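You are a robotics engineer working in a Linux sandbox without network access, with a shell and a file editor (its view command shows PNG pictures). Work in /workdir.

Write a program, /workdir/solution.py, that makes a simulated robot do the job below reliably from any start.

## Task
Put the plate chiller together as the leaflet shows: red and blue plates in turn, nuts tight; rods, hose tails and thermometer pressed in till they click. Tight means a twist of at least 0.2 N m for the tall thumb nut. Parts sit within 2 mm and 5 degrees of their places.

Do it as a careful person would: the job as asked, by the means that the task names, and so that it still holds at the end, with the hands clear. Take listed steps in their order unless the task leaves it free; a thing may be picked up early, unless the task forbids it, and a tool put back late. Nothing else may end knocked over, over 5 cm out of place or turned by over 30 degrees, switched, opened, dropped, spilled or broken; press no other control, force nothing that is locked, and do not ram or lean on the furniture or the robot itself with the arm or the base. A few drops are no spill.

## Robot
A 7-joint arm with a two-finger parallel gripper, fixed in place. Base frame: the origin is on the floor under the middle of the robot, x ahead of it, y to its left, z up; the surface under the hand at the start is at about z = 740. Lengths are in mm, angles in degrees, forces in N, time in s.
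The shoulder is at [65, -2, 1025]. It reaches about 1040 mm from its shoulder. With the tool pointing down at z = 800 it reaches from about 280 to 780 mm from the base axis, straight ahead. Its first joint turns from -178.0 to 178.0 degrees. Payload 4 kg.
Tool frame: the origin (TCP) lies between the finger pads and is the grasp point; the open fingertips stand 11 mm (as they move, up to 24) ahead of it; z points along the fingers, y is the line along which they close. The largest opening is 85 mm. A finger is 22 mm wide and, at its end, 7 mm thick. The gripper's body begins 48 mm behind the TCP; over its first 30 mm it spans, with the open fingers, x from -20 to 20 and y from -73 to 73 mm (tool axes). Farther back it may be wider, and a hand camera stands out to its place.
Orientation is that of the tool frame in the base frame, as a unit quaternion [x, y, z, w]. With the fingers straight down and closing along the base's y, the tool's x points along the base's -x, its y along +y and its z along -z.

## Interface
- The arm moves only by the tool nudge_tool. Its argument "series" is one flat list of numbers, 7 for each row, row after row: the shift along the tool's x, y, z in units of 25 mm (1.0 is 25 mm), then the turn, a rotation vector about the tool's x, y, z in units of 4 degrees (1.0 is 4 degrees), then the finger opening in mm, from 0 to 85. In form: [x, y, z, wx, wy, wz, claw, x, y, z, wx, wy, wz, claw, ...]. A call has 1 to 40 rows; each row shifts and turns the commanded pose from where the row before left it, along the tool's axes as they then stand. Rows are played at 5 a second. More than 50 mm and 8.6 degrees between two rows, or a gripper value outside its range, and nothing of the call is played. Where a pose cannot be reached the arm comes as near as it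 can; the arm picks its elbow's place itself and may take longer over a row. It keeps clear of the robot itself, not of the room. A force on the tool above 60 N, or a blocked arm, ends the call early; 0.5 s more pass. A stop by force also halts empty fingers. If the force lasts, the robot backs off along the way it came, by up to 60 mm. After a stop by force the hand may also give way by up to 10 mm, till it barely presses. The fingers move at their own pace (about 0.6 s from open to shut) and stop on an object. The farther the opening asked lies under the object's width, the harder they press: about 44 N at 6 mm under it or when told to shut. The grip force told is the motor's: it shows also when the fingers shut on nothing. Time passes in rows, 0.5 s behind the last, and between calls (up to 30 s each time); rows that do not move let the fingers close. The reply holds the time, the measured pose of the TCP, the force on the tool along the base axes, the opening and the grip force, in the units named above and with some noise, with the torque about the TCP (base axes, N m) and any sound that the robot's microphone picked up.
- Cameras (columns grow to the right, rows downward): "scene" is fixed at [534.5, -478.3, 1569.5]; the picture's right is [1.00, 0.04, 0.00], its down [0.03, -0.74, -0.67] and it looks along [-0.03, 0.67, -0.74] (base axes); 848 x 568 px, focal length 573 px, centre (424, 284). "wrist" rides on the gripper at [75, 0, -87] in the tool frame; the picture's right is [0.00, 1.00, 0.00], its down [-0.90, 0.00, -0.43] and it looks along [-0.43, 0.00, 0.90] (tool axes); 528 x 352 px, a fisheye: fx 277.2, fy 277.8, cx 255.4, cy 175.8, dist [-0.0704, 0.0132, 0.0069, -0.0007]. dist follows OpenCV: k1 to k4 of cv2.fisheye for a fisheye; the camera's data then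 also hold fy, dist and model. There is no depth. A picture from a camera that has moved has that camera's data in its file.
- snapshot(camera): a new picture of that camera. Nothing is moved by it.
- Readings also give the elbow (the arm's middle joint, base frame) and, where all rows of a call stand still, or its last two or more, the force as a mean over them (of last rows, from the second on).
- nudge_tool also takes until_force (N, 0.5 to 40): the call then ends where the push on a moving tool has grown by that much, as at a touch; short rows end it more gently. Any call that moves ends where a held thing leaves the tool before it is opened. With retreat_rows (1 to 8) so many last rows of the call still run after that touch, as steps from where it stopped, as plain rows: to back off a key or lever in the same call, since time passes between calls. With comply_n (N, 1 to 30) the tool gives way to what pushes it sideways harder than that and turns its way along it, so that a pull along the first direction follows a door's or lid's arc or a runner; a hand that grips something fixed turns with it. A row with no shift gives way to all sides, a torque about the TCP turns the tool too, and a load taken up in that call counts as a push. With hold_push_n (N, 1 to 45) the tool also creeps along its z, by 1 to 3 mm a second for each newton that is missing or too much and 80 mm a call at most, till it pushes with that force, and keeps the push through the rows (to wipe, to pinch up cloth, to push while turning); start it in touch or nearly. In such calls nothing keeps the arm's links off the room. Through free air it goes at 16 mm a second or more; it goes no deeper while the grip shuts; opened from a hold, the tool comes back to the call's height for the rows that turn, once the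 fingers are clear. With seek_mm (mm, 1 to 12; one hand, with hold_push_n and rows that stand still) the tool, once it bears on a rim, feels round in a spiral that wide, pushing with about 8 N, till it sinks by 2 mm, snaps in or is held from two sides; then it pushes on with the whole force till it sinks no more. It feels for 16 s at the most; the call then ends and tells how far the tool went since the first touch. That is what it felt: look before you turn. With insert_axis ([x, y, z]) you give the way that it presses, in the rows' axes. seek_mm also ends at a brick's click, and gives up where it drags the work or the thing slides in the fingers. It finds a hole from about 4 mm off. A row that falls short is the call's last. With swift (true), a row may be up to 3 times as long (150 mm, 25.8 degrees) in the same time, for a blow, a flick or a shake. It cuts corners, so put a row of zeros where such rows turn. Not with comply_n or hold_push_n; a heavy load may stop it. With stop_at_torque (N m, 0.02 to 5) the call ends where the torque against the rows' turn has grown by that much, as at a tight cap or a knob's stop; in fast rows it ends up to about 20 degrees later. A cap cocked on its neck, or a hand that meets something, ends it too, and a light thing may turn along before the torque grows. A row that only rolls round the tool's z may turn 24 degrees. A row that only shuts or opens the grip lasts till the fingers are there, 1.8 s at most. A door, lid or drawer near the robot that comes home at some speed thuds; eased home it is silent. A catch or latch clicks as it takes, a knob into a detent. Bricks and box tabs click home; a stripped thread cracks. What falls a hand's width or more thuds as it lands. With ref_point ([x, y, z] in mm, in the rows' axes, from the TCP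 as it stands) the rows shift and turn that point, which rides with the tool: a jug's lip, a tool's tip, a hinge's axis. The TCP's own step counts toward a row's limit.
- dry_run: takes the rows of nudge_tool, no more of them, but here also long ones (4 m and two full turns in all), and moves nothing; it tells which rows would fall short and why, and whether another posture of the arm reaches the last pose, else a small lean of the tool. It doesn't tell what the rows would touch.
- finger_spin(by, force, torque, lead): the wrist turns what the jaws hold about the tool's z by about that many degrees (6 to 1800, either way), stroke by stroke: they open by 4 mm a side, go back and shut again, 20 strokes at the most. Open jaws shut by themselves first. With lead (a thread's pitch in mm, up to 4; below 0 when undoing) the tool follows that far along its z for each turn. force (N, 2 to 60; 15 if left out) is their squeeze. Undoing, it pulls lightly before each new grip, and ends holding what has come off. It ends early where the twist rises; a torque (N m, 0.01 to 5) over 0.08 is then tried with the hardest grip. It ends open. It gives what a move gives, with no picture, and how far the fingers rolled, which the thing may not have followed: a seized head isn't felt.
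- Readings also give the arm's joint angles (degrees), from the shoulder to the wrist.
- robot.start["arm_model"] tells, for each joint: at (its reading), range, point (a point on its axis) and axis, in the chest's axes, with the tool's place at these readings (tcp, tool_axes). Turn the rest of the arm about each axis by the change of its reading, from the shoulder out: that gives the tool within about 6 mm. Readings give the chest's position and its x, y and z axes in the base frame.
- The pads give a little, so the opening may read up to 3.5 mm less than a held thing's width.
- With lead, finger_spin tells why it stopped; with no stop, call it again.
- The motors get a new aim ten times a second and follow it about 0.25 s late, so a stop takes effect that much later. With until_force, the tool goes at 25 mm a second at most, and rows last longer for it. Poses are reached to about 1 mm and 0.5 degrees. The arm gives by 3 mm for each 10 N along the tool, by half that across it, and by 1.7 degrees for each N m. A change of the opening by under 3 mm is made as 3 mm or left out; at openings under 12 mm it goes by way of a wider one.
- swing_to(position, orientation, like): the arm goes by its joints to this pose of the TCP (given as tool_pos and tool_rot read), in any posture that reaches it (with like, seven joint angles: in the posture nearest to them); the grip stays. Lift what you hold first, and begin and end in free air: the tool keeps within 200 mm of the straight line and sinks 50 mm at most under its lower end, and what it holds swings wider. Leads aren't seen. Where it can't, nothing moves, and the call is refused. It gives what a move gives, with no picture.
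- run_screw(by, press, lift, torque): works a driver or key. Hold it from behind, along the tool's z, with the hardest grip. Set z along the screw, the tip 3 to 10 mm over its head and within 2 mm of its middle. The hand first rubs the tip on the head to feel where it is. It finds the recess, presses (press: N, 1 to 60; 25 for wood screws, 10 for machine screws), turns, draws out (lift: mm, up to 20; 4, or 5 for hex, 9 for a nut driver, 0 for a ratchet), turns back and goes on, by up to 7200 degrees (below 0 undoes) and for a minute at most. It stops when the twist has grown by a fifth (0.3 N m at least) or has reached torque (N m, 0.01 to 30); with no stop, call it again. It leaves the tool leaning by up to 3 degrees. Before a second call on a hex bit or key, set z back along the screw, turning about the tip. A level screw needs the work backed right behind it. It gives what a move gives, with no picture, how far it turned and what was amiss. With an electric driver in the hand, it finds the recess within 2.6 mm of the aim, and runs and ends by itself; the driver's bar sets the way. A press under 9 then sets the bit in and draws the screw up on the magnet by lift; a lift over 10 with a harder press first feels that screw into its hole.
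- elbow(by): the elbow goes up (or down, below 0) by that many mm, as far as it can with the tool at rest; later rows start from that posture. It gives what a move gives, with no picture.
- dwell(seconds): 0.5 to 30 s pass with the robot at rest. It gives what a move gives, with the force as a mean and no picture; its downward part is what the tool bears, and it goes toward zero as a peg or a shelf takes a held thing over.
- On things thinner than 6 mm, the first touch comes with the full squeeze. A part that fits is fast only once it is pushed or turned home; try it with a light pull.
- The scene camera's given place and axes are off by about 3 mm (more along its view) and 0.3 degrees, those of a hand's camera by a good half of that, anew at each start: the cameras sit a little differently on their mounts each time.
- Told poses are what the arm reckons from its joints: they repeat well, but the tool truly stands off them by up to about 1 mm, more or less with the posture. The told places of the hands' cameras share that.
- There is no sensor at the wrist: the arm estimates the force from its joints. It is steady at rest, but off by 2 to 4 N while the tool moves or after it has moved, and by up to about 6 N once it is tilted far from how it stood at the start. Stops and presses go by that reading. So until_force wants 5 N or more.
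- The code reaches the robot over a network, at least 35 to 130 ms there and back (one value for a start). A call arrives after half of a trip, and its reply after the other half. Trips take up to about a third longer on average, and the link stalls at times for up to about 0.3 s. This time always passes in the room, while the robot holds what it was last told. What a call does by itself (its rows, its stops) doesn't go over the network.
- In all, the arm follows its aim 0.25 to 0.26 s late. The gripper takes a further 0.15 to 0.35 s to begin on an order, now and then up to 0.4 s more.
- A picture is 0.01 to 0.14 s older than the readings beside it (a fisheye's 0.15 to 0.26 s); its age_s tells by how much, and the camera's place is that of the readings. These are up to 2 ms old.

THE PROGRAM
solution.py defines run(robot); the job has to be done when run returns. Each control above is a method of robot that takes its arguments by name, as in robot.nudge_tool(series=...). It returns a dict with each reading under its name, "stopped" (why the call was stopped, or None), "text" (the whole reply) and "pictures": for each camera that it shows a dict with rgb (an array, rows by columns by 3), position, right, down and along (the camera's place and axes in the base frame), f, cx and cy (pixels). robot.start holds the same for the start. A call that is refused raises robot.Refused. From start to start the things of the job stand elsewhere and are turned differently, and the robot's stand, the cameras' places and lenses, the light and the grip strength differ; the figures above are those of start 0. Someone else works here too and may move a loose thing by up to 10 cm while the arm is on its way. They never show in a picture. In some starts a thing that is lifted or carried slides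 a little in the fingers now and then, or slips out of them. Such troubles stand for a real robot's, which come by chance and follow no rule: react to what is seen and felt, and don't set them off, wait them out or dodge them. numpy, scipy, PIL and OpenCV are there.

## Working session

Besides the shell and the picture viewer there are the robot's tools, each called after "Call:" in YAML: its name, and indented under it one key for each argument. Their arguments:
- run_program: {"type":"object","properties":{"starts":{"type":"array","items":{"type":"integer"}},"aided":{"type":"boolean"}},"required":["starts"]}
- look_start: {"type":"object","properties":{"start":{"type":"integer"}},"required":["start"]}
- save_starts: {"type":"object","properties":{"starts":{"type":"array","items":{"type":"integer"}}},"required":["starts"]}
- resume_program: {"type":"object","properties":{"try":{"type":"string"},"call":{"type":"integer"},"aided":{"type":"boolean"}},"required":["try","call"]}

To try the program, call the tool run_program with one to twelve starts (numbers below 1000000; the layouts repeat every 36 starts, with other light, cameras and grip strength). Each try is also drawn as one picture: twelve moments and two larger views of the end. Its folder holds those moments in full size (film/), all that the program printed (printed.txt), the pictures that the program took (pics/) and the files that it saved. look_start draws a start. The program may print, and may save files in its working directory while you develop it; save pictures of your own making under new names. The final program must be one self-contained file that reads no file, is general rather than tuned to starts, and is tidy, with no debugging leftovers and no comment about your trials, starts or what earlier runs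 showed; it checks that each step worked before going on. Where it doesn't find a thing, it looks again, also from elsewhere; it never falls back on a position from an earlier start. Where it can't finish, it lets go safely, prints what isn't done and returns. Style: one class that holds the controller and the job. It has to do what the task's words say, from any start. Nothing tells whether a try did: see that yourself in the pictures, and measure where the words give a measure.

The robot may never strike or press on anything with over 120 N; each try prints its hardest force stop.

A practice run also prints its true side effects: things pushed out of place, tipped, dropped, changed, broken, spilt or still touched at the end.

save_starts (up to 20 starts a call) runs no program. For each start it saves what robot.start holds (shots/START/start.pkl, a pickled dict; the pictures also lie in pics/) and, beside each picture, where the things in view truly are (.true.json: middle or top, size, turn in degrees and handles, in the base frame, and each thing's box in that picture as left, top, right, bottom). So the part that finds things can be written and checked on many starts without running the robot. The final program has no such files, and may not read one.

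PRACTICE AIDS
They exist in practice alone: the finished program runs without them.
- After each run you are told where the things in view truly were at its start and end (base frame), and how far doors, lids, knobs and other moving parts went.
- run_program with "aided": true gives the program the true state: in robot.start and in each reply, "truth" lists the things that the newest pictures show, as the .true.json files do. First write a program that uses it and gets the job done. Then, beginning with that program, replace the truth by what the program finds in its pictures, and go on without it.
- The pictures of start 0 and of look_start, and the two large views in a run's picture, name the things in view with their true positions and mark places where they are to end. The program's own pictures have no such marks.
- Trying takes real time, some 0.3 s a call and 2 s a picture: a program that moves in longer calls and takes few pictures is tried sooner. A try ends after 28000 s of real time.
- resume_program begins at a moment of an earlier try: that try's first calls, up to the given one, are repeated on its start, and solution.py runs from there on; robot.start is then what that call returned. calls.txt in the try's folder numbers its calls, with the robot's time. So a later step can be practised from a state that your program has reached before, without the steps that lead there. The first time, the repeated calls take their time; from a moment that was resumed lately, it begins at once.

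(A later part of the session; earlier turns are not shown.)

View /workdir/v/a.png

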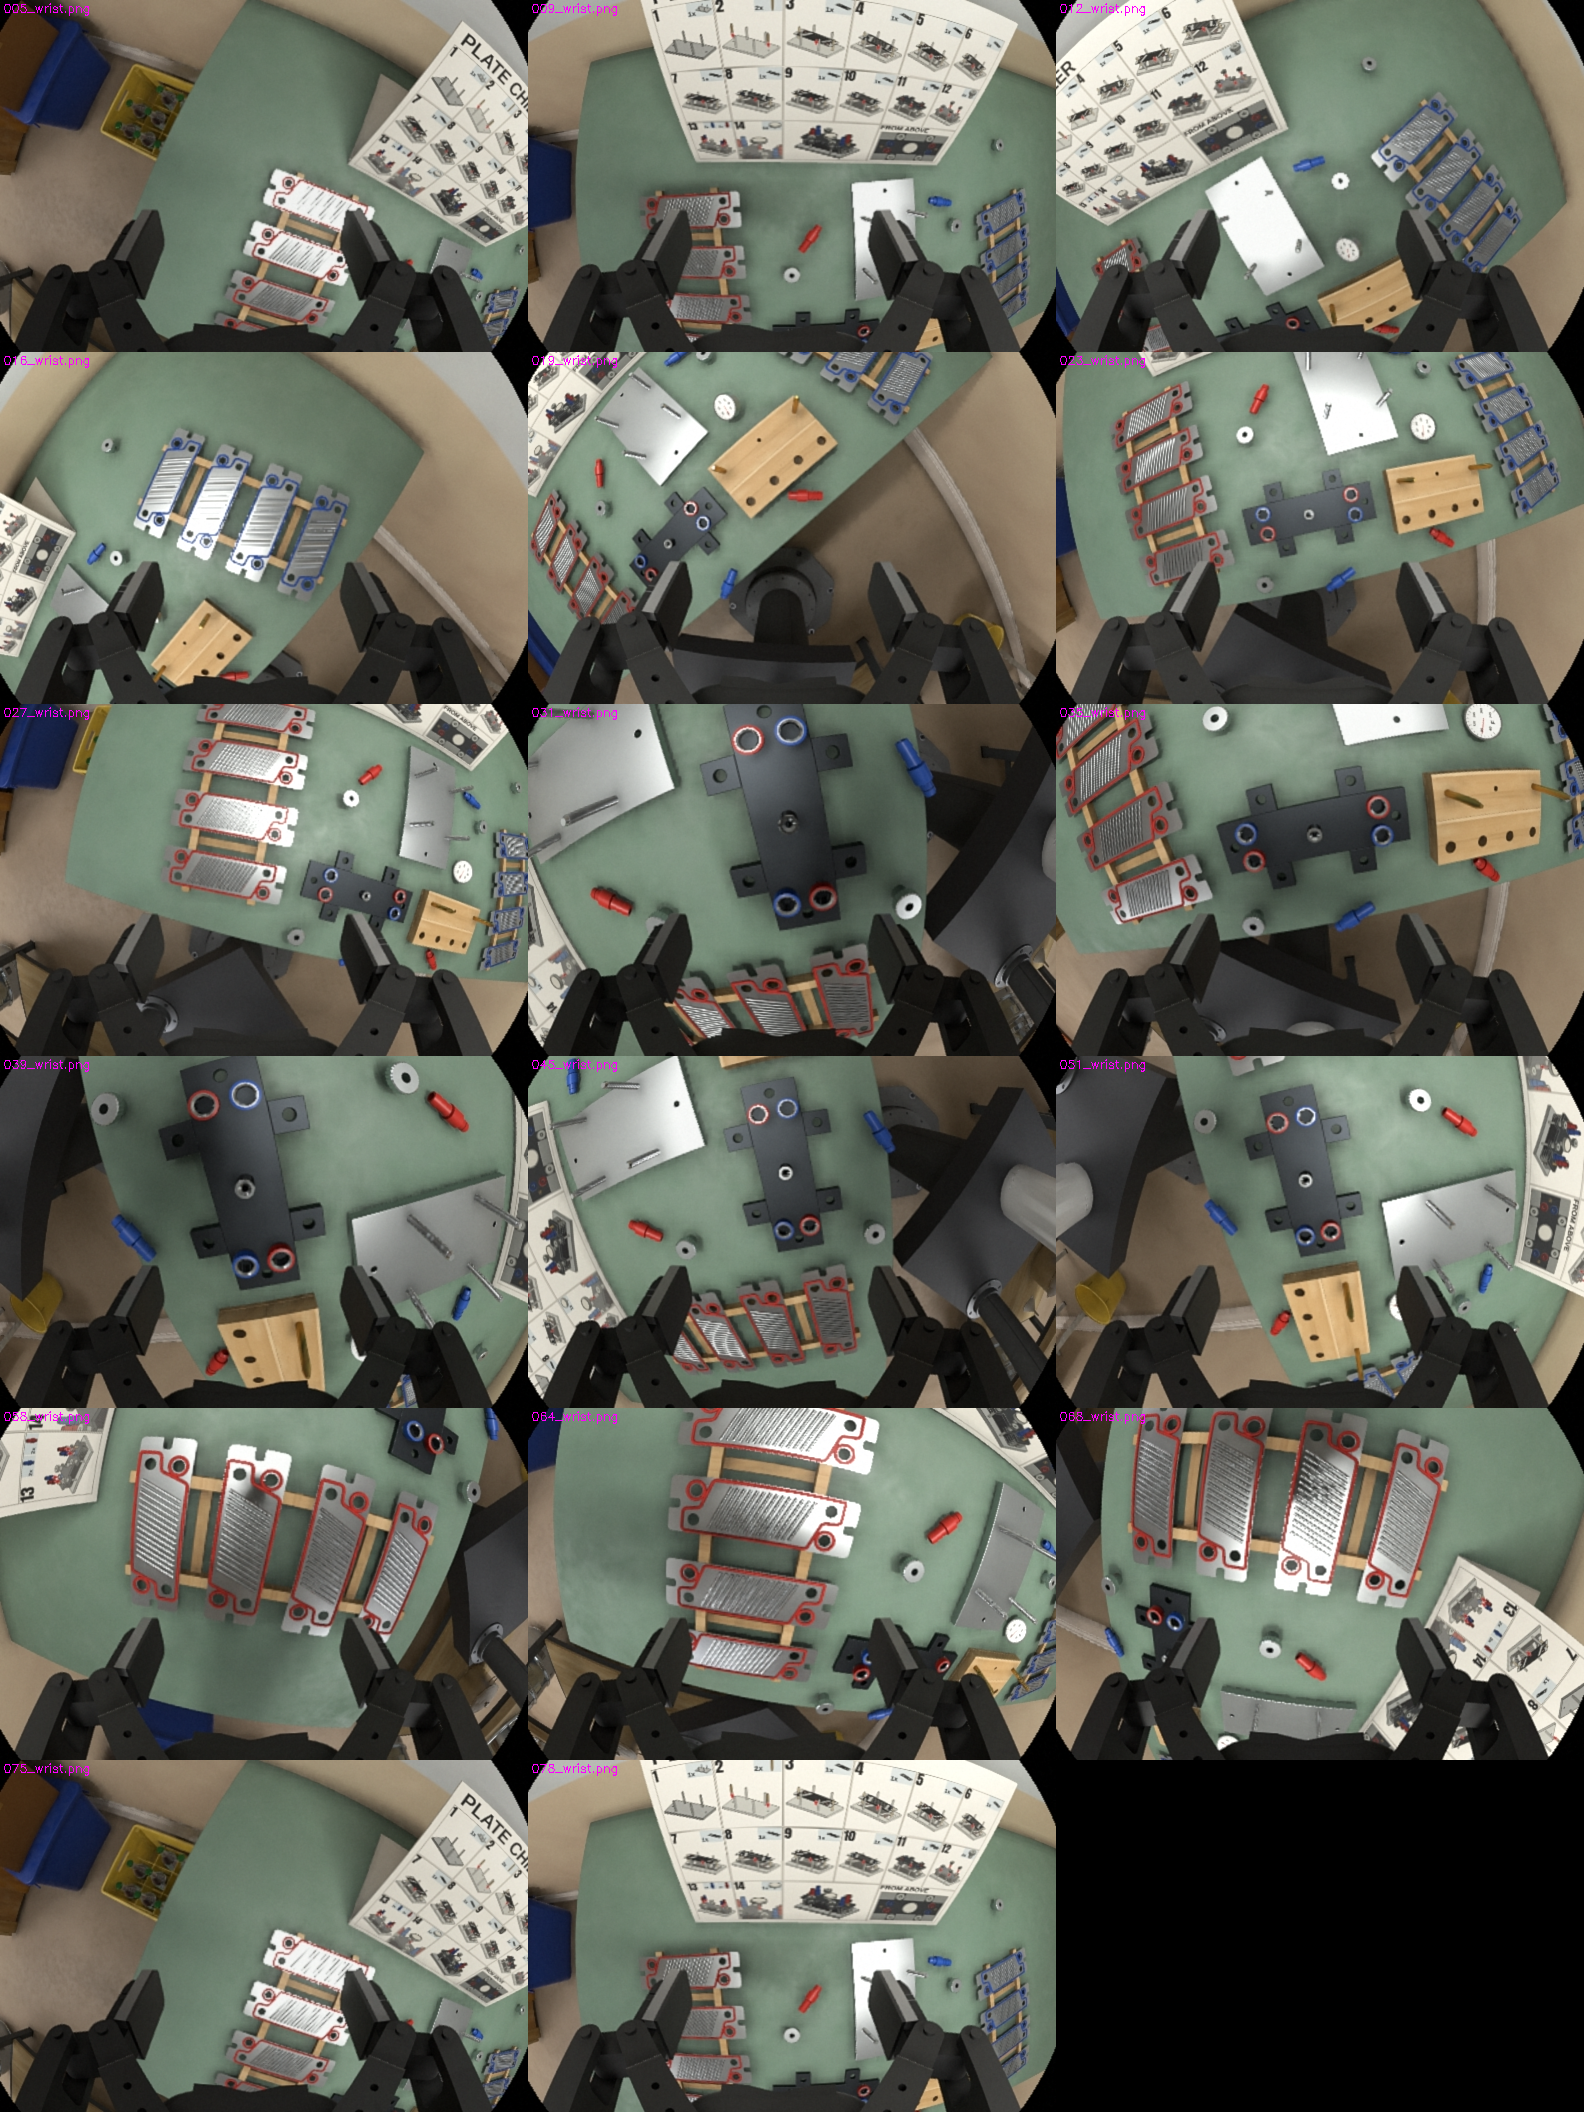

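```bash
cd /workdir; cmp solution.py dev/chiller.py && echo same; cat dev/src/40_look.py
```

```text
same

    # ---- Looking about

    def look(self):
        self.read(self.robot.dwell(seconds=0.5))
        return self.develop(self.robot.snapshot(camera='wrist')['pictures']['wrist'], self.pos, self.axes, self.opening)

    def look_at(self, place, twist=0, distance=220.0, aside=0.0):
        """A picture of the place from above, with the camera's side turned about that far from outwards."""
        azimuth = heading(place - self.shoulder)
        for farther, turned, lean in sorted(product((0, 60, 120), range(-135, 136, 45), (0, 15, 30, 45)),
                                            key=lambda way: way[0] + abs(way[1] - twist) + 2 * way[2]):
            axes = facing(azimuth + turned, lean)
            eye = place - axes @ ((distance + farther) * np.array([-0.24, 0, 0.97]) + [0, aside, 0])
            pos = self.within_reach(eye - axes @ CAMERA_AT, axes)
            if (np.linalg.norm(pos + axes @ CAMERA_AT - eye) < 50 and self.workable(pos, axes) is not None
                    and self.room(pos, axes, 85, self.load()) > 20 and pos[2] > TABLE + 90
                    and gap(np.linspace(place, eye, 80)[3:], self.leaflet).min() > 5):
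                self.travel(pos, axes, None if self.held else 85)
                return self.look()
        raise RuntimeError('there is no free view of the place')

    def sector(self):
        """The directions from the arm's column between which the scene camera shows the green table."""
        view = self.robot.start['pictures']['scene']
        angles, radii = np.meshgrid(np.arange(-170, 171.0), np.arange(250, 800, 10.0))
        points = self.shoulder * [1, 1, 0] + np.stack([radii * np.cos(np.radians(angles)), radii * np.sin(np.radians(angles)),
                                                       np.full_like(radii, TABLE)], -1)
        x, y, z = np.moveaxis((points - view['position']) @ np.array([view['right'], view['down'], view['along']]).T, -1, 0)
        pixels = np.stack([x, y], -1) * view['f'] / np.maximum(z, 1e-3)[..., None] + [view['cx'], view['cy']]
        red, green, blue = (sample(cv2.blur(view['rgb'][..., i].astype(np.float32), (3, 3)), pixels) for i in range(3))
        table = cv2.erode(np.uint8((green > 1.12 * red) & (green > 1.03 * blue) & (green > 30)), np.ones((3, 3))) > 0
        return np.percentile(angles[table], [1, 99]) if table.sum() > 500 else np.array([-80.0, 80.0])

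    def overview(self, shift=0.0):
        """Pictures of the whole table from high up, in an outer and an inner arc."""
        low, high = self.table_sector
        views = []
        for out, height, lean, angles in ((630, 1180, 28, np.linspace(high - 18, low + 18, 4)),
                                          (400, 1150, 18, np.linspace(low + 28, high - 28, 3))):
            for angle in angles + shift:
                axes = facing(angle, lean)
                pos = self.shoulder * [1, 1, 0] + yawed(angle) @ [out, 0, height] - axes @ CAMERA_AT
                if self.table_outline is None and not views:
                    self.swing(pos, axes)
                self.travel(pos, axes, None if self.held else 85)
                views.append(self.look())
        return views

    def survey(self):
        """Finds the leaflet and the kit, and how the wrist camera sits on its mount."""
        self.table_sector = self.sector()
        self.base = self.block = self.cover = None
        views = self.overview()
        self.find_table(views)
        self.leaflet = self.find_leaflet(views)
        self.foot = thing('foot', self.leaflet.pos, yawed(heading(self.leaflet.axes[:, 0])))
        self.parts = [self.leaflet, self.foot]
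        self.note_print(views)
        for shift in (12, -12, None):
            if self.cover is None and not self.take_stock(views, KIT[:1]):
                views += self.calibrate()
            missing = self.take_stock(views)
            if not missing or shift is None:
                break
            views += self.overview(shift)
        self.note_print(views)
        if missing:
            print('Not seen so far:', ', '.join(missing))
        if self.base is None or self.cover is None:
            raise RuntimeError('the base or the pressure plate is not to be seen')

    def take_stock(self, views, kit=KIT):
        """Adds the parts of the kit that are not known yet; tells which are still missing."""
        missing = []
        for kind, colour, count in kit:
            def lacking():
                return count - sum(part.kind == kind and part.colour == colour for part in self.parts)

            self.parts += self.in_block(kind, views)[:lacking()]
            for rests in (RESTS.get(kind)[:1], RESTS[kind]):
                if lacking():
                    self.parts += self.find(kind, colour, views, self.table_window(), lacking(), rests,
                                            RACK_TOP if kind == 'plate' else TABLE)
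            if lacking():
                missing.append(name_of(kind, colour))
            elif kind in ('base', 'block', 'cover'):
                setattr(self, kind, next(part for part in self.parts if part.kind == kind))
        self.parts = [part for part in self.parts if part.kind != 'rack']
        for colour in SOCKETS:
            plates = [part for part in self.parts if part.kind == 'plate' and part.colour == colour]
            if plates:
                ends = max(product(plates, plates), key=lambda pair: level_distance(pair[0].pos, pair[1].pos))
                self.parts.append(resting('rack', (ends[0].pos + ends[1].pos) / 2, plates[0].axes, TABLE, colour))
        return missing

    def in_block(self, kind, views):
        """The rods or the thermometer that stand in holes of the block and are not known yet, best first."""
        found = [thing(kind, point_of(self.block, *hole), self.block.axes) for hole in BLOCK_HOLES.get(kind, []) if self.block]
        for part in found:
            near = self.views_of(centre(part), views)
            if near:
                self.fit(part, near, (1.5, 1.5, 0, 0, 0, 0) if kind == 'rod' else (4, 4, 1, 2, 2, 0))
        return sorted((part for part in found if part.match > LEAST_MATCH[kind] and not self.is_known(part)),
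                      key=lambda part: -part.match)

    def calibrate(self):
        """Looks at the pressure plate from three sides; what the views disagree on is the camera's offset."""
        for _ in range(3):
            views = [self.look_at(self.cover.pos, twist, distance) for twist, distance in ((-90, 215), (0, 280), (90, 215))]
            mount = self.mount
            if self.fit(self.cover, views, reach=(8, 6, 4, 3, 2, 2), calibrate=True) > 0.5:
                return views
            self.mount = mount
            self.search(self.cover)
        raise RuntimeError('the views of the pressure plate do not agree')

    def confirm(self, part, view, riders=()):
        """Sharpens the place of the part and its riders from a new picture, if it is still about where it was."""
        before, best = copy(part), copy(part)
        small = part.kind not in BOXES
        doubt = (3, 3, 0, 0, 0, 0 if small and abs(part.axes[2, 2]) > 0.99 else 1 if riders else 4)
        starts = [(part.pos, part.axes, (5, 3, 2, 2)), (part.pos, part.axes, (10, 7, 4, 3, 2, 2))]
        starts += [(part.pos + 3.5 * yawed(angle)[:, 0], part.axes, (5, 3, 2, 2)) for angle in range(0, 360, 90) if small]
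        if part.kind == 'thermometer' and doubt[5]:
            turned = [yawed(angle) @ part.axes for angle in (-9, 9, -18, 18, -27, 27, -36, 36)]
            starts += [(point_of(part, 0, 0, DIAL) - DIAL * axes[:, 2], axes, (5, 3, 2, 2)) for axes in turned]
        best.match = least = LEAST_MATCH[part.kind] * (0.85 if part.kind in ('nut', 'thermometer') else 1)
        for pos, axes, reach in starts:
            if best.match < (0.55 if small else 0.45):
                self.carry_along(part, thing(part.kind, pos, axes), riders)
                match = self.fit(part, [view], doubt, reach, [self.held] if self.held else [], riders)
                if match > best.match and np.linalg.norm(centre(part) - centre(before)) < (9 if small else 7):
                    best = copy(part)
        self.carry_along(part, best, riders)
        part.match = best.match
        return best.match > least

    def search(self, part):
        """Finds a part that was moved or dropped: round its last place, else on the whole table."""
        place, aside = np.r_[centre(part)[:2], TABLE + 15], (0, 1, -1)[part.searches % 3]
        self.parts = [other for other in self.parts if other is not part]
        try:
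            views = self.views_round(place, (45 * aside - 70, 45 * aside + 70), 290)
            leads = self.find_anywhere(part, views, around(place, 230))
            if leads and leads[0].score > 0.35 and not part.searches and level_distance(centre(leads[0]), place) < 60:
                finds = leads[:1]
            else:
                finds = self.follow_up(part, [lead for lead in leads if lead.score > 0.12], aside)
            if not any(map(is_certain, finds)):
                views += self.overview(8 * aside)
                leads = [lead for lead in self.find_anywhere(part, views, self.table_window())
                         if all(level_distance(centre(lead), centre(find)) > 40 for find in finds)]
                finds += self.follow_up(part, leads, aside)
            if not finds:
                raise RuntimeError(f'a {name_of(part.kind, part.colour)} is not to be seen')
            found = max(finds, key=lambda find: find.score)
            if found.kind == 'rod' and found.axes[:, 2] @ (part.axes[:, 2] + 2 * UP) < -0.8:
                swap_ends(found)
            for other in self.parts:
                if other.kind == found.kind == 'plate' and not other.fixed and gap(centre(found), other) < 0:
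                    other.pos, other.axes, other.seen = part.pos, part.axes, False
            part.stays = part.searches > 0 and found.match > 0.4 and np.linalg.norm(found.pos - part.pos) < 5
            lift = 0 if found.axes[2, 2] > 0.97 else np.clip(self.contact(found)[1], 0, 3)
            part.kind, part.pos, part.axes = found.kind, found.pos + lift * UP, found.axes
            part.match, part.seen = found.match, True
        finally:
            part.searches += 1
            self.parts.append(part)

    def follow_up(self, part, leads, aside):
        """Looks at the best leads from close by, till one is certain; gives what is found at them."""
        finds, large = [], part.kind in BOXES
        for lead in leads[:2]:
            if not any(map(is_certain, finds)):
                views = self.views_round(centre(lead), (-100, 45 * aside, 100), 250 if large else 205 - 20 * aside)
                close = self.find_anywhere(part, views, around(centre(lead), 130 if large else 70), [lead])
                finds += [find for find in close[:1] if find.score > 0.1]
        return finds

    def views_round(self, place, twists, distance):
        """Pictures of a place from several sides, as far as the camera gets there."""
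        views = []
        for twist in twists:
            try:
                views.append(self.look_at(place, twist, distance))
            except RuntimeError:
                self.back_off()
        return views

    def find_anywhere(self, part, views, window, leads=()):
        """Finds of a lost part, the best first; a plate whose gasket does not show may lie upside down."""
        for holder in [other for other in self.parts if other.kind in ('block', 'rack')]:
            self.refind(holder, views)
        found = []
        for kind in PLATES if part.kind in PLATES else [part.kind]:
            if not any(map(is_certain, found)):
                sought = thing(kind, part.pos, part.axes, part.colour)
                sought.searches = part.searches
                found += [find for find in self.find_lost(sought, views, window, [lead for lead in leads if lead.kind == kind])
                          if all(level_distance(find.pos, other.pos) > 50 or other.score < 0.15 for other in found)]
        return spaced(found, lambda find: -find.score)

    def find_lost(self, part, views, window, leads):
        """Finds of a part on the table or a rack, in a hole, or anyhow on other things; the best first."""
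        kind, colour = part.kind, part.colour
        odd = [self.unexplained(view, part) for view in views]
        found = self.find(kind, colour, views, window, 2) + self.in_block(kind, views)
        found += self.find(kind, colour, views, window, 2, support=RACK_TOP, covering=[]) if kind == 'plate' else []
        trials = [copy(trial) for trial in [*found, *leads]]
        if self.seat is not None and self.seat.kind == kind:
            trials += [thing(kind, self.seat.pos + rise * UP, self.seat.axes, colour) for rise in (0, 6)]
        for place in self.blots(part, odd, window):
            near = self.views_of(np.r_[place, TABLE + 40], odd, 4)
            trials += self.hunt(part, near, place) if near else []
        for trial in found:
            trial.match *= 1.2
        found = self.ranked(found + self.fitting(trials, views), odd)
        for stage in range(3 if leads else 1):
            if found and kind not in BOXES and found[0].match < 0.55:
                found = self.ranked(found + self.fitting(self.tumbled(found[0], stage + 3 * part.searches), views), odd)
        return found

    def fitting(self, trials, views):
        """Those of the poses, at any height and slant, whose lines can be brought onto the pictures'."""
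        for trial in trials:
            near, trial.match = self.views_of(centre(trial), views, 4), 0.0
            if near and self.fit(trial, near, (6, 6, 8, 10, 10, 10), (8, 5, 3) if trial.kind in BOXES else (5, 3)):
                self.fit(trial, near, (2, 2, 3, 4, 4, 4), (3, 2, 2))
        return [trial for trial in trials if trial.match > 0.8 * LEAST_MATCH[trial.kind]]

    def ranked(self, finds, views):
        """The best find at each place, by its lines, its tint and how it rests; the best first."""
        for find in finds:
            find.score = find.match * self.stands_out(find, views) / max(1, max(self.contact(find)) / 3)
        return spaced([find for find in finds if find.score > 0.05 and not self.is_known(find)], lambda find: -find.score)

    def tumbled(self, part, seed):
        """The part turned at random about its middle: to tilts like those at which it can lie, and a little off its own."""
        random, trials = np.random.default_rng(seed), []
        for yaw in np.arange(0, 360, 9) + random.uniform(0, 9):
            tilt = random.choice([tilt for tilt, _ in RESTS[part.kind] if tilt % 180]) + random.normal(0, 8)
            for axes in (yawed(yaw) @ turn([0, tilt, 0]), turn(random.uniform(12, 30) * yawed(yaw)[:, 0]) @ part.axes):
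                trials.append(thing(part.kind, random.normal(centre(part), 3) - axes @ middle(part.kind), axes, part.colour))
        return trials

    def refind(self, holder, views):
        """Sharpens where the block or a rack lies, and looks round for a block that is not there any more."""
        near, parts, now = self.views_of(centre(holder), views), self.parts, copy(holder)
        riders = [part for part in parts if holder is self.block and part.kind in BLOCK_HOLES and part.axes[2, 2] > 0.97
                  and gap(part.pos + UP, holder) < 0]
        self.parts = [part for part in parts if not any(part is other for other in [holder] + riders)]
        if near and self.fit(now, near, (6, 6, 0, 0, 0, 3), (8, 5, 3, 2)) < 0.6 and holder is self.block:
            for block in self.find('block', None, views, around(holder.pos, 230), covering=[self.leaflet]):
                now = block if block.match > max(0.55, now.match + 0.1) else now
        self.parts = parts
        if near and now.match > 0.4:
            self.carry_along(holder, now, riders)

    def carry_along(self, holder, now, riders):
        """Moves the holder to its new pose, and what rides on it likewise."""
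        rotation, origin = turn(turn_vector(now.axes @ holder.axes.T)), holder.pos
        for part in [holder] + [rider for rider in riders if rider is not holder]:
            part.pos, part.axes = now.pos + rotation @ (part.pos - origin), rotation @ part.axes

    def sight_chiller(self, view):
        """Sharpens where the chiller stands; if it is not there any more, finds it again and tells so."""
        riders = [part for part in self.parts if part.fixed]
        showing = [part for part in riders if part.kind in ('cover', 'nut')]
        before, back = copy(self.base), (self.aim, self.aim_axes, self.claw)
        if self.confirm(self.base, view, showing):
            now = copy(self.base)
            self.carry_along(self.base, before, showing)
            self.carry_along(self.base, now, riders)
            return True
        views = [self.look_at(before.pos, 0, 330, aside) for aside in (-120, 120)]
        self.carry_along(self.base, self.find_chiller(views, riders), riders)
        if level_distance(self.base.pos, before.pos) > 3 or angle_between(self.base.axes[:, 0], before.axes[:, 0]) > 2:
            return False
        self.travel(*back)
        return True

    def find_chiller(self, views, riders):
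        """Where the base stands, with all that is on it already."""
        before, found = copy(self.base), []
        for score, place, yaw in self.candidates('base', None, views, around(before.pos, 280), [self.leaflet], 3,
                                                 RESTS['base'][0], TABLE):
            trial = thing('base', np.r_[place, TABLE], before.axes @ yawed(wrap(yaw - heading(before.axes[:, 0]), 180)))
            self.carry_along(self.base, trial, riders)
            if self.fit(self.base, views) > LEAST_MATCH['base']:
                found.append((score * self.base.match, copy(self.base)))
            self.carry_along(self.base, trial, [])
            self.carry_along(self.base, before, riders)
        if not found:
            raise RuntimeError('the base is not to be seen')
        return max(found, key=lambda find: find[0])[1]

    def sight_cover(self):
        """Measures from two sides how the pressure plate lies on the stack."""
        views = [self.look_at(self.cover.pos, twist, 200) for twist in (-90, 90)]
        if self.sight_chiller(views[0]):
            self.fit(self.base, views, (2, 2, 0, 0, 0, 1), riders=[self.cover])
            self.fit(self.base, views, (1, 1, 0, 0, 0, 1))
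            self.fit(self.cover, views, (1.5, 1.5, 2, 0, 0, 1))

    def sight_hold(self, view):
        """Measures how the part sits in the fingers: it may have slid down and swung round their tips, or be cocked."""
        def fitted(slide, swung=0, cocked=0):
            slid, rotation = taken - slide * UP, turn(self.axes @ [cocked, swung, 0])
            hub = slid + DIAL * axes[:, 2] if cocked else tips
            trial = thing(part.kind, hub + rotation @ (slid - hub), rotation @ axes, part.colour)
            self.fit(trial, [view], (1, 1, 2, 4, 4, 0) if swung or cocked else HOLD_DOUBT[part.kind])
            trial.score = trial.match - 0.002 * slide - 0.15 * bool(swung) - 0.05 * bool(cocked)
            return trial

        part, tips = self.held, self.pos + (fingertip(self.opening) - 4) * self.axes[:, 2]
        taken, axes = self.pos + self.axes @ self.first_hold[0], self.axes @ self.first_hold[1]
        best = max(map(fitted, range(0, 22, 3)), key=lambda trial: trial.score)
        ways = []
        if part.kind not in BOXES and (best.score < 0.25 or np.linalg.norm(best.pos - taken) > 9):
            ways += product(range(9, 22, 3), (-28, -14, 14, 28))
        if part.kind == 'thermometer' and best.score < 0.55:
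            ways += product(range(0, 22, 3), (0,), range(-21, 22, 6))
        best = max([best] + [fitted(*way) for way in ways], key=lambda trial: trial.score)
        part.match = best.match
        if best.score > 0.2:
            part.pos, part.axes = best.pos, best.axes
            self.hold(part)
```

```bash
cd /workdir; cat dev/src/30_see.py
```

```text
    # ---- Seeing

    def develop(self, picture, pos, axes, opening):
        """A wrist picture with its shades and the pixels that the hand leaves free."""
        rgb = picture['rgb']
        tone = np.log(cv2.GaussianBlur(rgb.astype(np.float32), (0, 0), 1.0) + 8).reshape(-1, 3)
        colour = np.stack([tone[:, 0] - tone[:, 1], tone[:, 2] - tone[:, 1], tone[:, 1]], 1)
        green = (colour[:, 0] < -0.08) & (colour[:, 1] < 0) & (colour[:, 1] > -0.25) & (colour[:, 2] > 4)
        if green.mean() > 0.05 or self.table_colour is None:
            self.table_colour = np.median(colour[green], 0)
        view = SimpleNamespace(eye=np.array(picture['position']), fx=picture['f'], fy=picture['fy'], cx=picture['cx'],
                               cy=picture['cy'], dist=list(picture['dist']), shades=shades(rgb, self.table_colour),
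                               lens=np.array([picture['right'], picture['down'], picture['along']]).T)
        rows, columns = np.indices(rgb.shape[:2])
        view.free = np.uint8(np.hypot(columns - view.cx, rows - view.cy) < 0.97 * view.fx)
        self.paint(view, view.free, [points @ axes.T + pos for points in hand_pieces(round(opening))[:11]], 0)
        return view

    def paint(self, view, image, point_sets, value):
        for points in point_sets:
            hull = cv2.convexHull(np.int32(np.round(project(view, self.mount, points))))
            cv2.fillConvexPoly(image, hull, value)

    def free_pixels(self, view, covering):
        free = view.free.copy()
        for part in covering:
            self.paint(view, free, [points @ part.axes.T + part.pos for points in pieces(part.kind)], 0)
        return cv2.erode(free, np.ones((3, 3), np.uint8)).astype(np.float32)

    def merged(self, views, shade, points, covering=()):
        """A shade at a sheet of points, merged over the views."""
        total, weights = np.zeros(points.shape[:2], np.float32), np.full(points.shape[:2], 1e-9, np.float32)
        for view in views:
            pixels = np.float32(project(view, self.mount, points))
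            ray = camera_pose(view, self.mount)[0] - points
            weight = cv2.remap(self.free_pixels(view, covering), pixels, None, cv2.INTER_LINEAR)
            weight *= (400 * ray[..., 2] / (ray ** 2).sum(-1)) ** 3
            total += weight * cv2.remap(view.shades[shade], pixels, None, cv2.INTER_LINEAR)
            weights += weight
        return total / weights

    def overhead(self, views, shade, height, window, cell, covering=()):
        """A shade on a level plane within the window (x, y, x, y)."""
        return self.merged(views, shade, plane(window, height, cell), covering)

    def measure_lines(self, part, view, reach, covering):
        """Where the picture shows the part's lines: their points, directions across, places that way, clearness."""
        eye = camera_pose(view, self.mount)[0]
        lines = outline(part, eye)
        local = np.concatenate([line[0] for line in lines])
        index = np.concatenate([np.full(len(line[0]), i) for i, line in enumerate(lines)])
        points = local @ part.axes.T + part.pos
        pixels = project(view, self.mount, points)
        along = project(view, self.mount, points + np.concatenate([line[1] for line in lines]) @ part.axes.T) - pixels
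        across = unit(along) @ [[0, 1], [-1, 0]]
        sight = points + unit(eye - points) * np.r_[1.5, 3:90:4][:, None, None]
        seen = (sample(self.free_pixels(view, covering), pixels) > 0.9) & (gap(sight, part).min(0) > -0.25)
        for other in self.parts:
            if other is not part and other is not self.held and level_distance(other.pos, part.pos) < 130:
                seen &= gap(sight, other).min(0) > -1.0
        steps = np.arange(-reach - 0.5, reach + 0.6, 0.5)
        zoom = max(1.0, 190 / np.linalg.norm(eye - centre(part)))
        probes = pixels[:, None] + zoom * steps[:, None] * across[:, None]
        strength = np.zeros(probes.shape[:2])
        for shade, cord in {line[2:] for line in lines}:
            use = seen & np.isin(index, [i for i, line in enumerate(lines) if line[2:] == (shade, cord)])
            side = across[use, None] * (max(1.5, 2.5 * view.fx / np.linalg.norm(eye - part.pos)) if cord else 1.0)

            def rise(name):
                return sample(view.shades[name], probes[use] - side) - sample(view.shades[name], probes[use] + side)

            if cord:
                image = view.shades[shade]
                strength[use] = (2 * sample(image, probes[use]) - sample(image, probes[use] - side)
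                                 - sample(image, probes[use] + side))
            elif shade == 'any':
                strength[use] = np.sqrt(rise('light') ** 2 + 4 * rise('u') ** 2 + 4 * rise('v') ** 2)
            else:
                strength[use] = rise(shade)
        inner = strength[:, 1:-1]
        peaks = (inner >= strength[:, :-2]) & (inner > strength[:, 2:])
        best = np.argmax(peaks * np.sqrt(np.maximum(inner, 0)) * np.exp(-(steps[1:-1] / reach) ** 2), 1) + 1
        rows = np.arange(len(best))
        before, peak, after = (strength[rows, best + i] for i in (-1, 0, 1))
        offset = steps[best] + 0.25 * np.clip((after - before) / (2 * peak - before - after + 1e-9), -1, 1)
        clear = np.clip(peak / 0.15 - 0.2, 0, 1) * peaks[rows, best - 1]
        return local[seen], across[seen] / zoom, (offset + (pixels * across).sum(1) / zoom)[seen], clear[seen]

    def fit(self, part, views, doubt=(5, 5, 0, 0, 0, 5), reach=(5, 3, 2, 2), covering=(), riders=(), calibrate=False):
        """Shifts and turns the part and its riders, each way within its doubt, till their lines lie on the pictures'."""
        scale = np.r_[doubt, np.array([3, 3, 3, 0.3, 0.3, 0.3]) * calibrate]
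        group = [(member, member.pos, member.axes) for member in (part, *riders)]
        hub, mount, loose = centre(part), self.mount, np.flatnonzero(scale)

        def shifted(points, change):
            return hub + change[:3] * scale[:3] + (points - hub) @ turn(change[3:6] * scale[3:6]).T

        def misses(change):
            lens = mount + change[6:] * scale[6:]
            return np.concatenate([(project(view, lens, shifted(points, change)) * across).sum(1) - found
                                   for view, points, across, found, _ in lines])

        change, part.match = np.zeros(12), 0.0
        for pixels in reach:
            lines = [(view, local @ axes.T + pos, *rest) for view, (member, pos, axes) in product(views, group)
                     for local, *rest in [self.measure_lines(member, view, pixels, covering)]]
            clear = np.concatenate([line[4] for line in lines])
            if len(clear) < 12:
                return 0.0
            miss = misses(change)
            slopes = np.stack([(misses(change + 0.01 * np.eye(12)[i]) - miss) / 0.01 for i in loose], 1)
            step = np.zeros(len(loose))
            for _ in range(5):
                weight = 0.4 * clear / (1 + ((miss + slopes @ step) / (0.3 * pixels)) ** 2) ** 2
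                step = -np.linalg.solve(slopes.T * weight @ slopes + np.eye(len(loose)),
                                        slopes.T * weight @ miss + change[loose])
            change[loose] += step
            self.mount = mount + change[6:] * scale[6:]
            for member, pos, axes in group:
                member.pos, member.axes = shifted(pos, change), turn(change[3:6] * scale[3:6]) @ axes
        part.match = float(np.sum(clear * np.exp(-(misses(change) / 0.9) ** 2)) / (len(clear) + 6))
        return part.match

    def views_of(self, place, views, count=3):
        """The nearest views that show the place."""
        showing = [view for view in views if sample(view.free, project(view, self.mount, place[None]))[0]]
        return sorted(showing, key=lambda view: np.linalg.norm(camera_pose(view, self.mount)[0] - place))[:count]

    def candidates(self, kind, colour, views, window, covering, count, rest, support):
        """Places where the part's shade has its shape: score, place, heading."""
        tilt, anchor = rest
        cell = 3.0 if kind in ('base', 'block', 'cover') else 2.0

        def lying(yaw):
            return resting(kind, np.zeros(2), yawed(yaw) @ turn([0, tilt, 0]), support, colour, anchor)

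        image = self.overhead(views, SHADES.get(kind, colour), point_of(lying(0), 0, 0, anchor)[2], window, cell, covering)
        best, best_yaw = np.zeros(image.shape, np.float32), np.zeros(image.shape)
        for yaw in range(0, 180, 4) if kind in BOXES else range(0, 360, 20) if tilt % 180 else [0]:
            score = cv2.filter2D(image, -1, stencil(lying(yaw), cell), borderType=cv2.BORDER_CONSTANT)
            best_yaw[score > best] = yaw
            best = np.maximum(best, score)
        best *= self.on_table(window, cell)
        for _ in range(count):
            _, score, _, (column, row) = cv2.minMaxLoc(best)
            if score > LEAST_SCORE[kind]:
                yield score, window[:2] + cell * np.array([column, row]), best_yaw[row, column]
            cv2.circle(best, (column, row), int((60 if kind in BOXES else 20) / cell), 0, -1)

    def find(self, kind, colour, views, window, count=1, rests=None, support=TABLE, covering=None):
        """Up to so many parts of a kind in the window that are not known yet, best first."""
        covering = self.parts if covering is None else covering
        found = []
        for tilt, anchor in rests or RESTS[kind]:
            round_from_above = kind not in BOXES and not tilt % 180
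            turns = 1 if round_from_above else {'block': 2, 'rod': 2, 'tail': 2, 'nut': 8, 'thermometer': 12}.get(kind, 1)
            shifts = {'block': (0, -12, 12), 'rod': (0, -8, 8)}.get(kind, (0,))
            for score, place, yaw in self.candidates(kind, colour, views, window, covering, count + 1, (tilt, anchor), support):
                near = self.views_of(np.r_[place, support + 15], views)
                trials = [resting(kind, place + shift * yawed(yaw)[:2, 0], yawed(yaw + 360 * i / turns) @ turn([0, tilt, 0]),
                                  support, colour, anchor) for i, shift in product(range(turns), shifts)]
                for part in trials if near else []:
                    if kind == 'thermometer':
                        self.fit(part, near, (5, 5, 0, 0, 0, 15), (8, 5, 3), covering)
                    self.fit(part, near, (4, 4, 0, 0, 0, 0 if round_from_above else 10), covering=covering)
                part = max(trials, key=lambda trial: trial.match)
                part.score = score
                if part.match > LEAST_MATCH[kind] and not self.is_known(part):
                    found.append(part)
        return spaced(found, lambda part: -part.score * part.match)[:count]

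    def is_known(self, part):
        return any(other.kind == part.kind and other.colour == part.colour
                   and np.linalg.norm(centre(other) - centre(part)) < 6 for other in self.parts)

    def unexplained(self, view, part):
        """The view with the part's tint only: blind off the table and where a known thing shows that tint too."""
        tint, layers = TINTS.get(part.kind, part.colour), []
        for other in self.parts[2:]:
            for index, points in enumerate(pieces(other.kind)):
                ground = BLIND if other.kind in ALIKE[tint] or other.colour == tint and other.kind != 'rack' else PLAIN
                if other.kind in SIMILAR[tint] and index < len(BOXES[other.kind]):
                    ground = SIMILAR_GROUND
                layers.append((points @ other.axes.T + other.pos, ground))
        border = np.linspace(self.table_outline, np.roll(self.table_outline, -1, 0), 30, axis=1).reshape(-1, 2)
        pixels = project(view, self.mount, border @ np.eye(2, 3) + TABLE * UP)
        grounds = cv2.erode(cv2.fillPoly(np.zeros_like(view.free), [np.int32(pixels)], PLAIN), np.ones((7, 7)))
        leaflet, noted, change = self.changes_on_leaflet(view)
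        grounds[self.free_pixels(view, [self.foot]) == 0] = BLIND
        grounds[leaflet] = np.where(noted, PLAIN, BLIND)[leaflet]
        for points, ground in sorted(layers, key=lambda layer: layer[0][:, 2].max()):
            self.paint(view, grounds, [points], ground)
        similar = cv2.dilate(np.uint8(grounds * view.free == SIMILAR_GROUND), np.ones((5, 5))) > 0
        shade, light = np.float32(view.shades[tint] * np.where(leaflet, change, 1)), view.shades['light'][similar]
        if similar.any():
            light = light / np.median(light)
            finer = {'grey': (light - 1.2) / 0.4, 'wood': view.shades['brass'][similar] * (light > 0.5)}
            shade[similar] *= np.clip(finer.get(tint, 1), 0, 1)
        return SimpleNamespace(**{**vars(view), 'shades': {'tint': shade, 'all': np.ones_like(shade)},
                                  'free': cv2.erode(view.free * (grounds != BLIND), np.ones((3, 3)))})

    def stands_out(self, part, views):
        """How much more of the unexplained tint there is on the part than beside it."""
        def share(points):
            sheet = (points @ part.axes.T + centre(part))[None]
            tint, seen = (self.merged(views, shade, sheet).mean() for shade in ('tint', 'all'))
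            return tint / (0.8 * seen + 0.2)

        inside, beside, _ = probes(part.kind, part.colour)
        return share(inside) - 0.7 * share(beside)

    def blots(self, part, views, window):
        """The places in the window that show most of the unexplained tint."""
        size = np.abs(probes(part.kind, part.colour)[0]).max()
        image = np.max([gaussian_filter(self.overhead(views, 'tint', TABLE + height, window, 4.0), size / 10)
                        for height in (10, 40, 70)], 0) * self.on_table(window, 4.0)
        least = max(0.4 * image.max(), 0.01)
        for _ in range(3):
            _, score, _, spot = cv2.minMaxLoc(image)
            if score > least:
                yield window[:2] + 4.0 * np.array(spot)
            cv2.circle(image, spot, int(size / 3), 0, -1)

    def hunt(self, part, views, place):
        """Poses near the place, at any height and slant, in which the part covers the tint and is clear of the rest."""
        inside, beside, body = probes(part.kind, part.colour)
        size, cell, random = np.abs(body).max(), 3.0, np.random.default_rng(part.searches)
        grid = np.stack([plane(around(place, 1.4 * size + 20), z, cell) for z in np.arange(TABLE - 6, TABLE + 135, cell)], 2)
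        tint = np.stack([self.merged(views, 'tint', grid[:, :, level]) for level in range(grid.shape[2])], 2)
        solid = grid[..., 2] < TABLE - 1
        for other in self.parts:
            if level_distance(other.pos, place) < 2 * size + 200:
                solid |= np.logical_or.accumulate(gap(grid, other)[..., ::-1] < -1.5, 2)[..., ::-1]

        def mean_at(volume, points):
            index = np.int32(np.round((hubs[..., None, :] + points @ np.swapaxes(axes, -1, -2) - grid[0, 0, 0]) / cell))
            x, y, z = np.moveaxis(np.clip(index, 0, np.array(volume.shape)[[1, 0, 2]] - 1), -1, 0)
            return volume[y, x, z].mean(-1)

        count = 6000
        angles = np.c_[random.uniform(0, 360, count), random.choice([tilt for tilt, _ in RESTS[part.kind]], count),
                       random.uniform(0, 360, count) * random.integers(0, 2, count)]
        axes = Rotation.from_euler('ZYX', angles, degrees=True).as_matrix()[:, None]
        hubs = np.c_[random.normal(place, size / 5 + 3, (count, 2)), TABLE + random.uniform(0, 100, count)][:, None]
        for share, keep in ((0.25, 100), (0.2, 60), (0.15, 40), (0.1, 24), (0.07, 16), (0.05, 10), (0.03, 8), (0.02, 8)):
            soft = gaussian_filter(tint, 0.4 * share * size / cell)
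            scores = mean_at(soft, inside) - 0.7 * mean_at(soft, beside) - 2 * soft.max() * mean_at(solid, body)
            best = np.argsort(-scores.max(1))[:keep]
            hubs, axes = (poses[best, scores[best].argmax(1), None] for poses in (hubs, axes))
            steps = random.normal(0, 1, (keep, 40, 6)) * np.linspace(0, 0.6 * share, 40)[:, None]
            hubs = hubs + steps[..., :3] * (size + 20)
            axes = Rotation.from_rotvec(1.5 * steps[..., 3:].reshape(-1, 3)).as_matrix().reshape(keep, 40, 3, 3) @ axes
        trials = [thing(part.kind, hub - pose @ middle(part.kind), pose, part.colour)
                  for hub, own in zip(hubs[:, 0], axes[:, 0]) for pose in (own, own @ turn([180, 0, 0]))
                  if part.kind not in BOXES or pose[2, 2] > -0.2]
        if part.kind in ('nut', 'thermometer'):
            trials += [self.settled(resting(part.kind, hubs[0, 0], yawed(yaw) @ turn([0, tilt, 0]), TABLE))
                       for tilt in (0, 42, 80, 180) for yaw in (range(0, 360, 30) if tilt % 180 else [0])]
        return trials

    def settled(self, part):
        """The part, raised from the table to where it would come to rest on the things there."""
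        points = surface(part) + np.arange(0, 110, 1.5)[:, None, None] * UP
        blocked = np.any([(gap(points, other) < -1).mean(1) > 0.04 for other in self.parts if other is not self.leaflet], 0)
        part.pos = part.pos + 1.5 * np.flatnonzero(np.r_[True, blocked])[-1] * UP
        return part

    def contact(self, part):
        """How far the part would float, and how far be inside other things; an upright one may stand in a hole or round a pin."""
        points = surface(part)
        near = [other for other in self.parts if level_distance(other.pos, part.pos) < 300]
        gaps = np.min([points[:, 2] - TABLE] + [gap(points, other) for other in near], 0)
        floating = min([gaps.min()] + [gap(surface(other), part).min() for other in near])
        return floating, -np.percentile(gaps, 30 if part.axes[2, 2] > 0.97 else 0)

    def on_table(self, window, cell):
        mask = np.zeros(plane(window, 0, cell).shape[:2], np.uint8)
        cv2.fillConvexPoly(mask, np.int32((self.table_outline - window[:2]) / cell), 1)
        return cv2.dilate(mask, np.ones((7, 7), np.uint8))

    def find_table(self, views):
        window = around(self.shoulder, 1000)
        green = np.uint8(self.overhead(views, 'table', TABLE, window, 5.0) > 0.6)
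        green = cv2.morphologyEx(cv2.morphologyEx(green, cv2.MORPH_OPEN, np.ones((3, 3))), cv2.MORPH_CLOSE, np.ones((9, 9)))
        border = max(cv2.findContours(green, cv2.RETR_EXTERNAL, cv2.CHAIN_APPROX_NONE)[0], key=cv2.contourArea)
        self.table_outline = cv2.convexHull(border)[:, 0] * 5.0 + window[:2]
        self.table_axis = unit(max(np.diff(cv2.boxPoints(cv2.minAreaRect(border)), axis=0), key=np.linalg.norm))

    def table_window(self):
        return np.r_[self.table_outline.min(0) - 30, self.table_outline.max(0) + 30]

    def find_leaflet(self, views):
        """The leaflet, by its lower edge: a long pale strip with the table before it and at both ends."""
        window, cell = self.table_window(), 4.0
        pale = self.overhead(views, 'grey', TABLE + 8, window, cell)
        green = self.overhead(views, 'table', TABLE + 8, window, cell)
        grid = np.stack(np.meshgrid(*[np.arange(-62, 63) * cell] * 2), -1)
        best = (0, None)
        for yaw in range(0, 360, 2):
            x, y = np.moveaxis(grid @ yawed(yaw)[:2, :2], -1, 0)
            strip = (abs(x) < 210) & (y > 2) & (y < 26)
            front = (abs(x) < 210) & (y < -2) & (y > -18)
            ends = (abs(x) > 216) & (abs(x) < 240) & (abs(y) < 20)
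            score = (cv2.filter2D(pale, -1, np.float32(strip / strip.sum()))
                     * cv2.filter2D(green, -1, np.float32(front / front.sum() + 0.5 * ends / ends.sum())))
            _, top, _, spot = cv2.minMaxLoc(score)
            if top > best[0]:
                best = top, thing('leaflet', np.r_[window[:2] + cell * np.array(spot), TABLE], yawed(yaw) @ turn([-28.7, 0, 0]))
        return best[1]

    def note_print(self, views):
        """Sharpens where the leaflet stands, and notes how its lower part looks."""
        self.fit(self.leaflet, self.views_of(self.leaflet.pos, views), (8, 8, 0, 0, 0, 3), (8, 5, 3, 2))
        x, z = np.meshgrid(np.arange(-216, 217), np.arange(-8, PRINT_HEIGHT))
        sheet = np.dstack([x, 0 * x, z]) @ self.leaflet.axes.T + self.leaflet.pos
        self.first_print = {shade: self.merged(views, shade, sheet, self.parts[2:]) for shade in PRINT_CHANGE}

    def changes_on_leaflet(self, view):
        """The pixels that show the leaflet, those that show its noted part, and how much that has changed in each."""
        eye = (camera_pose(view, self.mount)[0] - self.leaflet.pos) @ self.leaflet.axes
        way = rays(view, self.mount) @ self.leaflet.axes
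        x, _, z = np.moveaxis(eye - way * eye[1] / np.maximum(way[..., 1:2], 1e-6), -1, 0)
        first = {shade: cv2.remap(image, np.float32(np.dstack([x + 216, z + 8])), None, cv2.INTER_LINEAR)
                 for shade, image in self.first_print.items()}
        noted, change = first['dark'] < -0.02, np.zeros(x.shape)
        for shade, least in PRINT_CHANGE.items() if (noted * view.free).any() else ():
            now, then = view.shades[shade], np.where(noted, first[shade], view.shades[shade])
            now = now - np.median((now - then)[noted * view.free > 0])
            beyond = np.maximum(now - cv2.dilate(then, np.ones((3, 3))), cv2.erode(then, np.ones((3, 3))) - now)
            change = np.maximum(change, np.clip(beyond / least - 1, 0, 1))
        return (abs(x) < 216) & (z > -7) & (z < 305), noted, change
```

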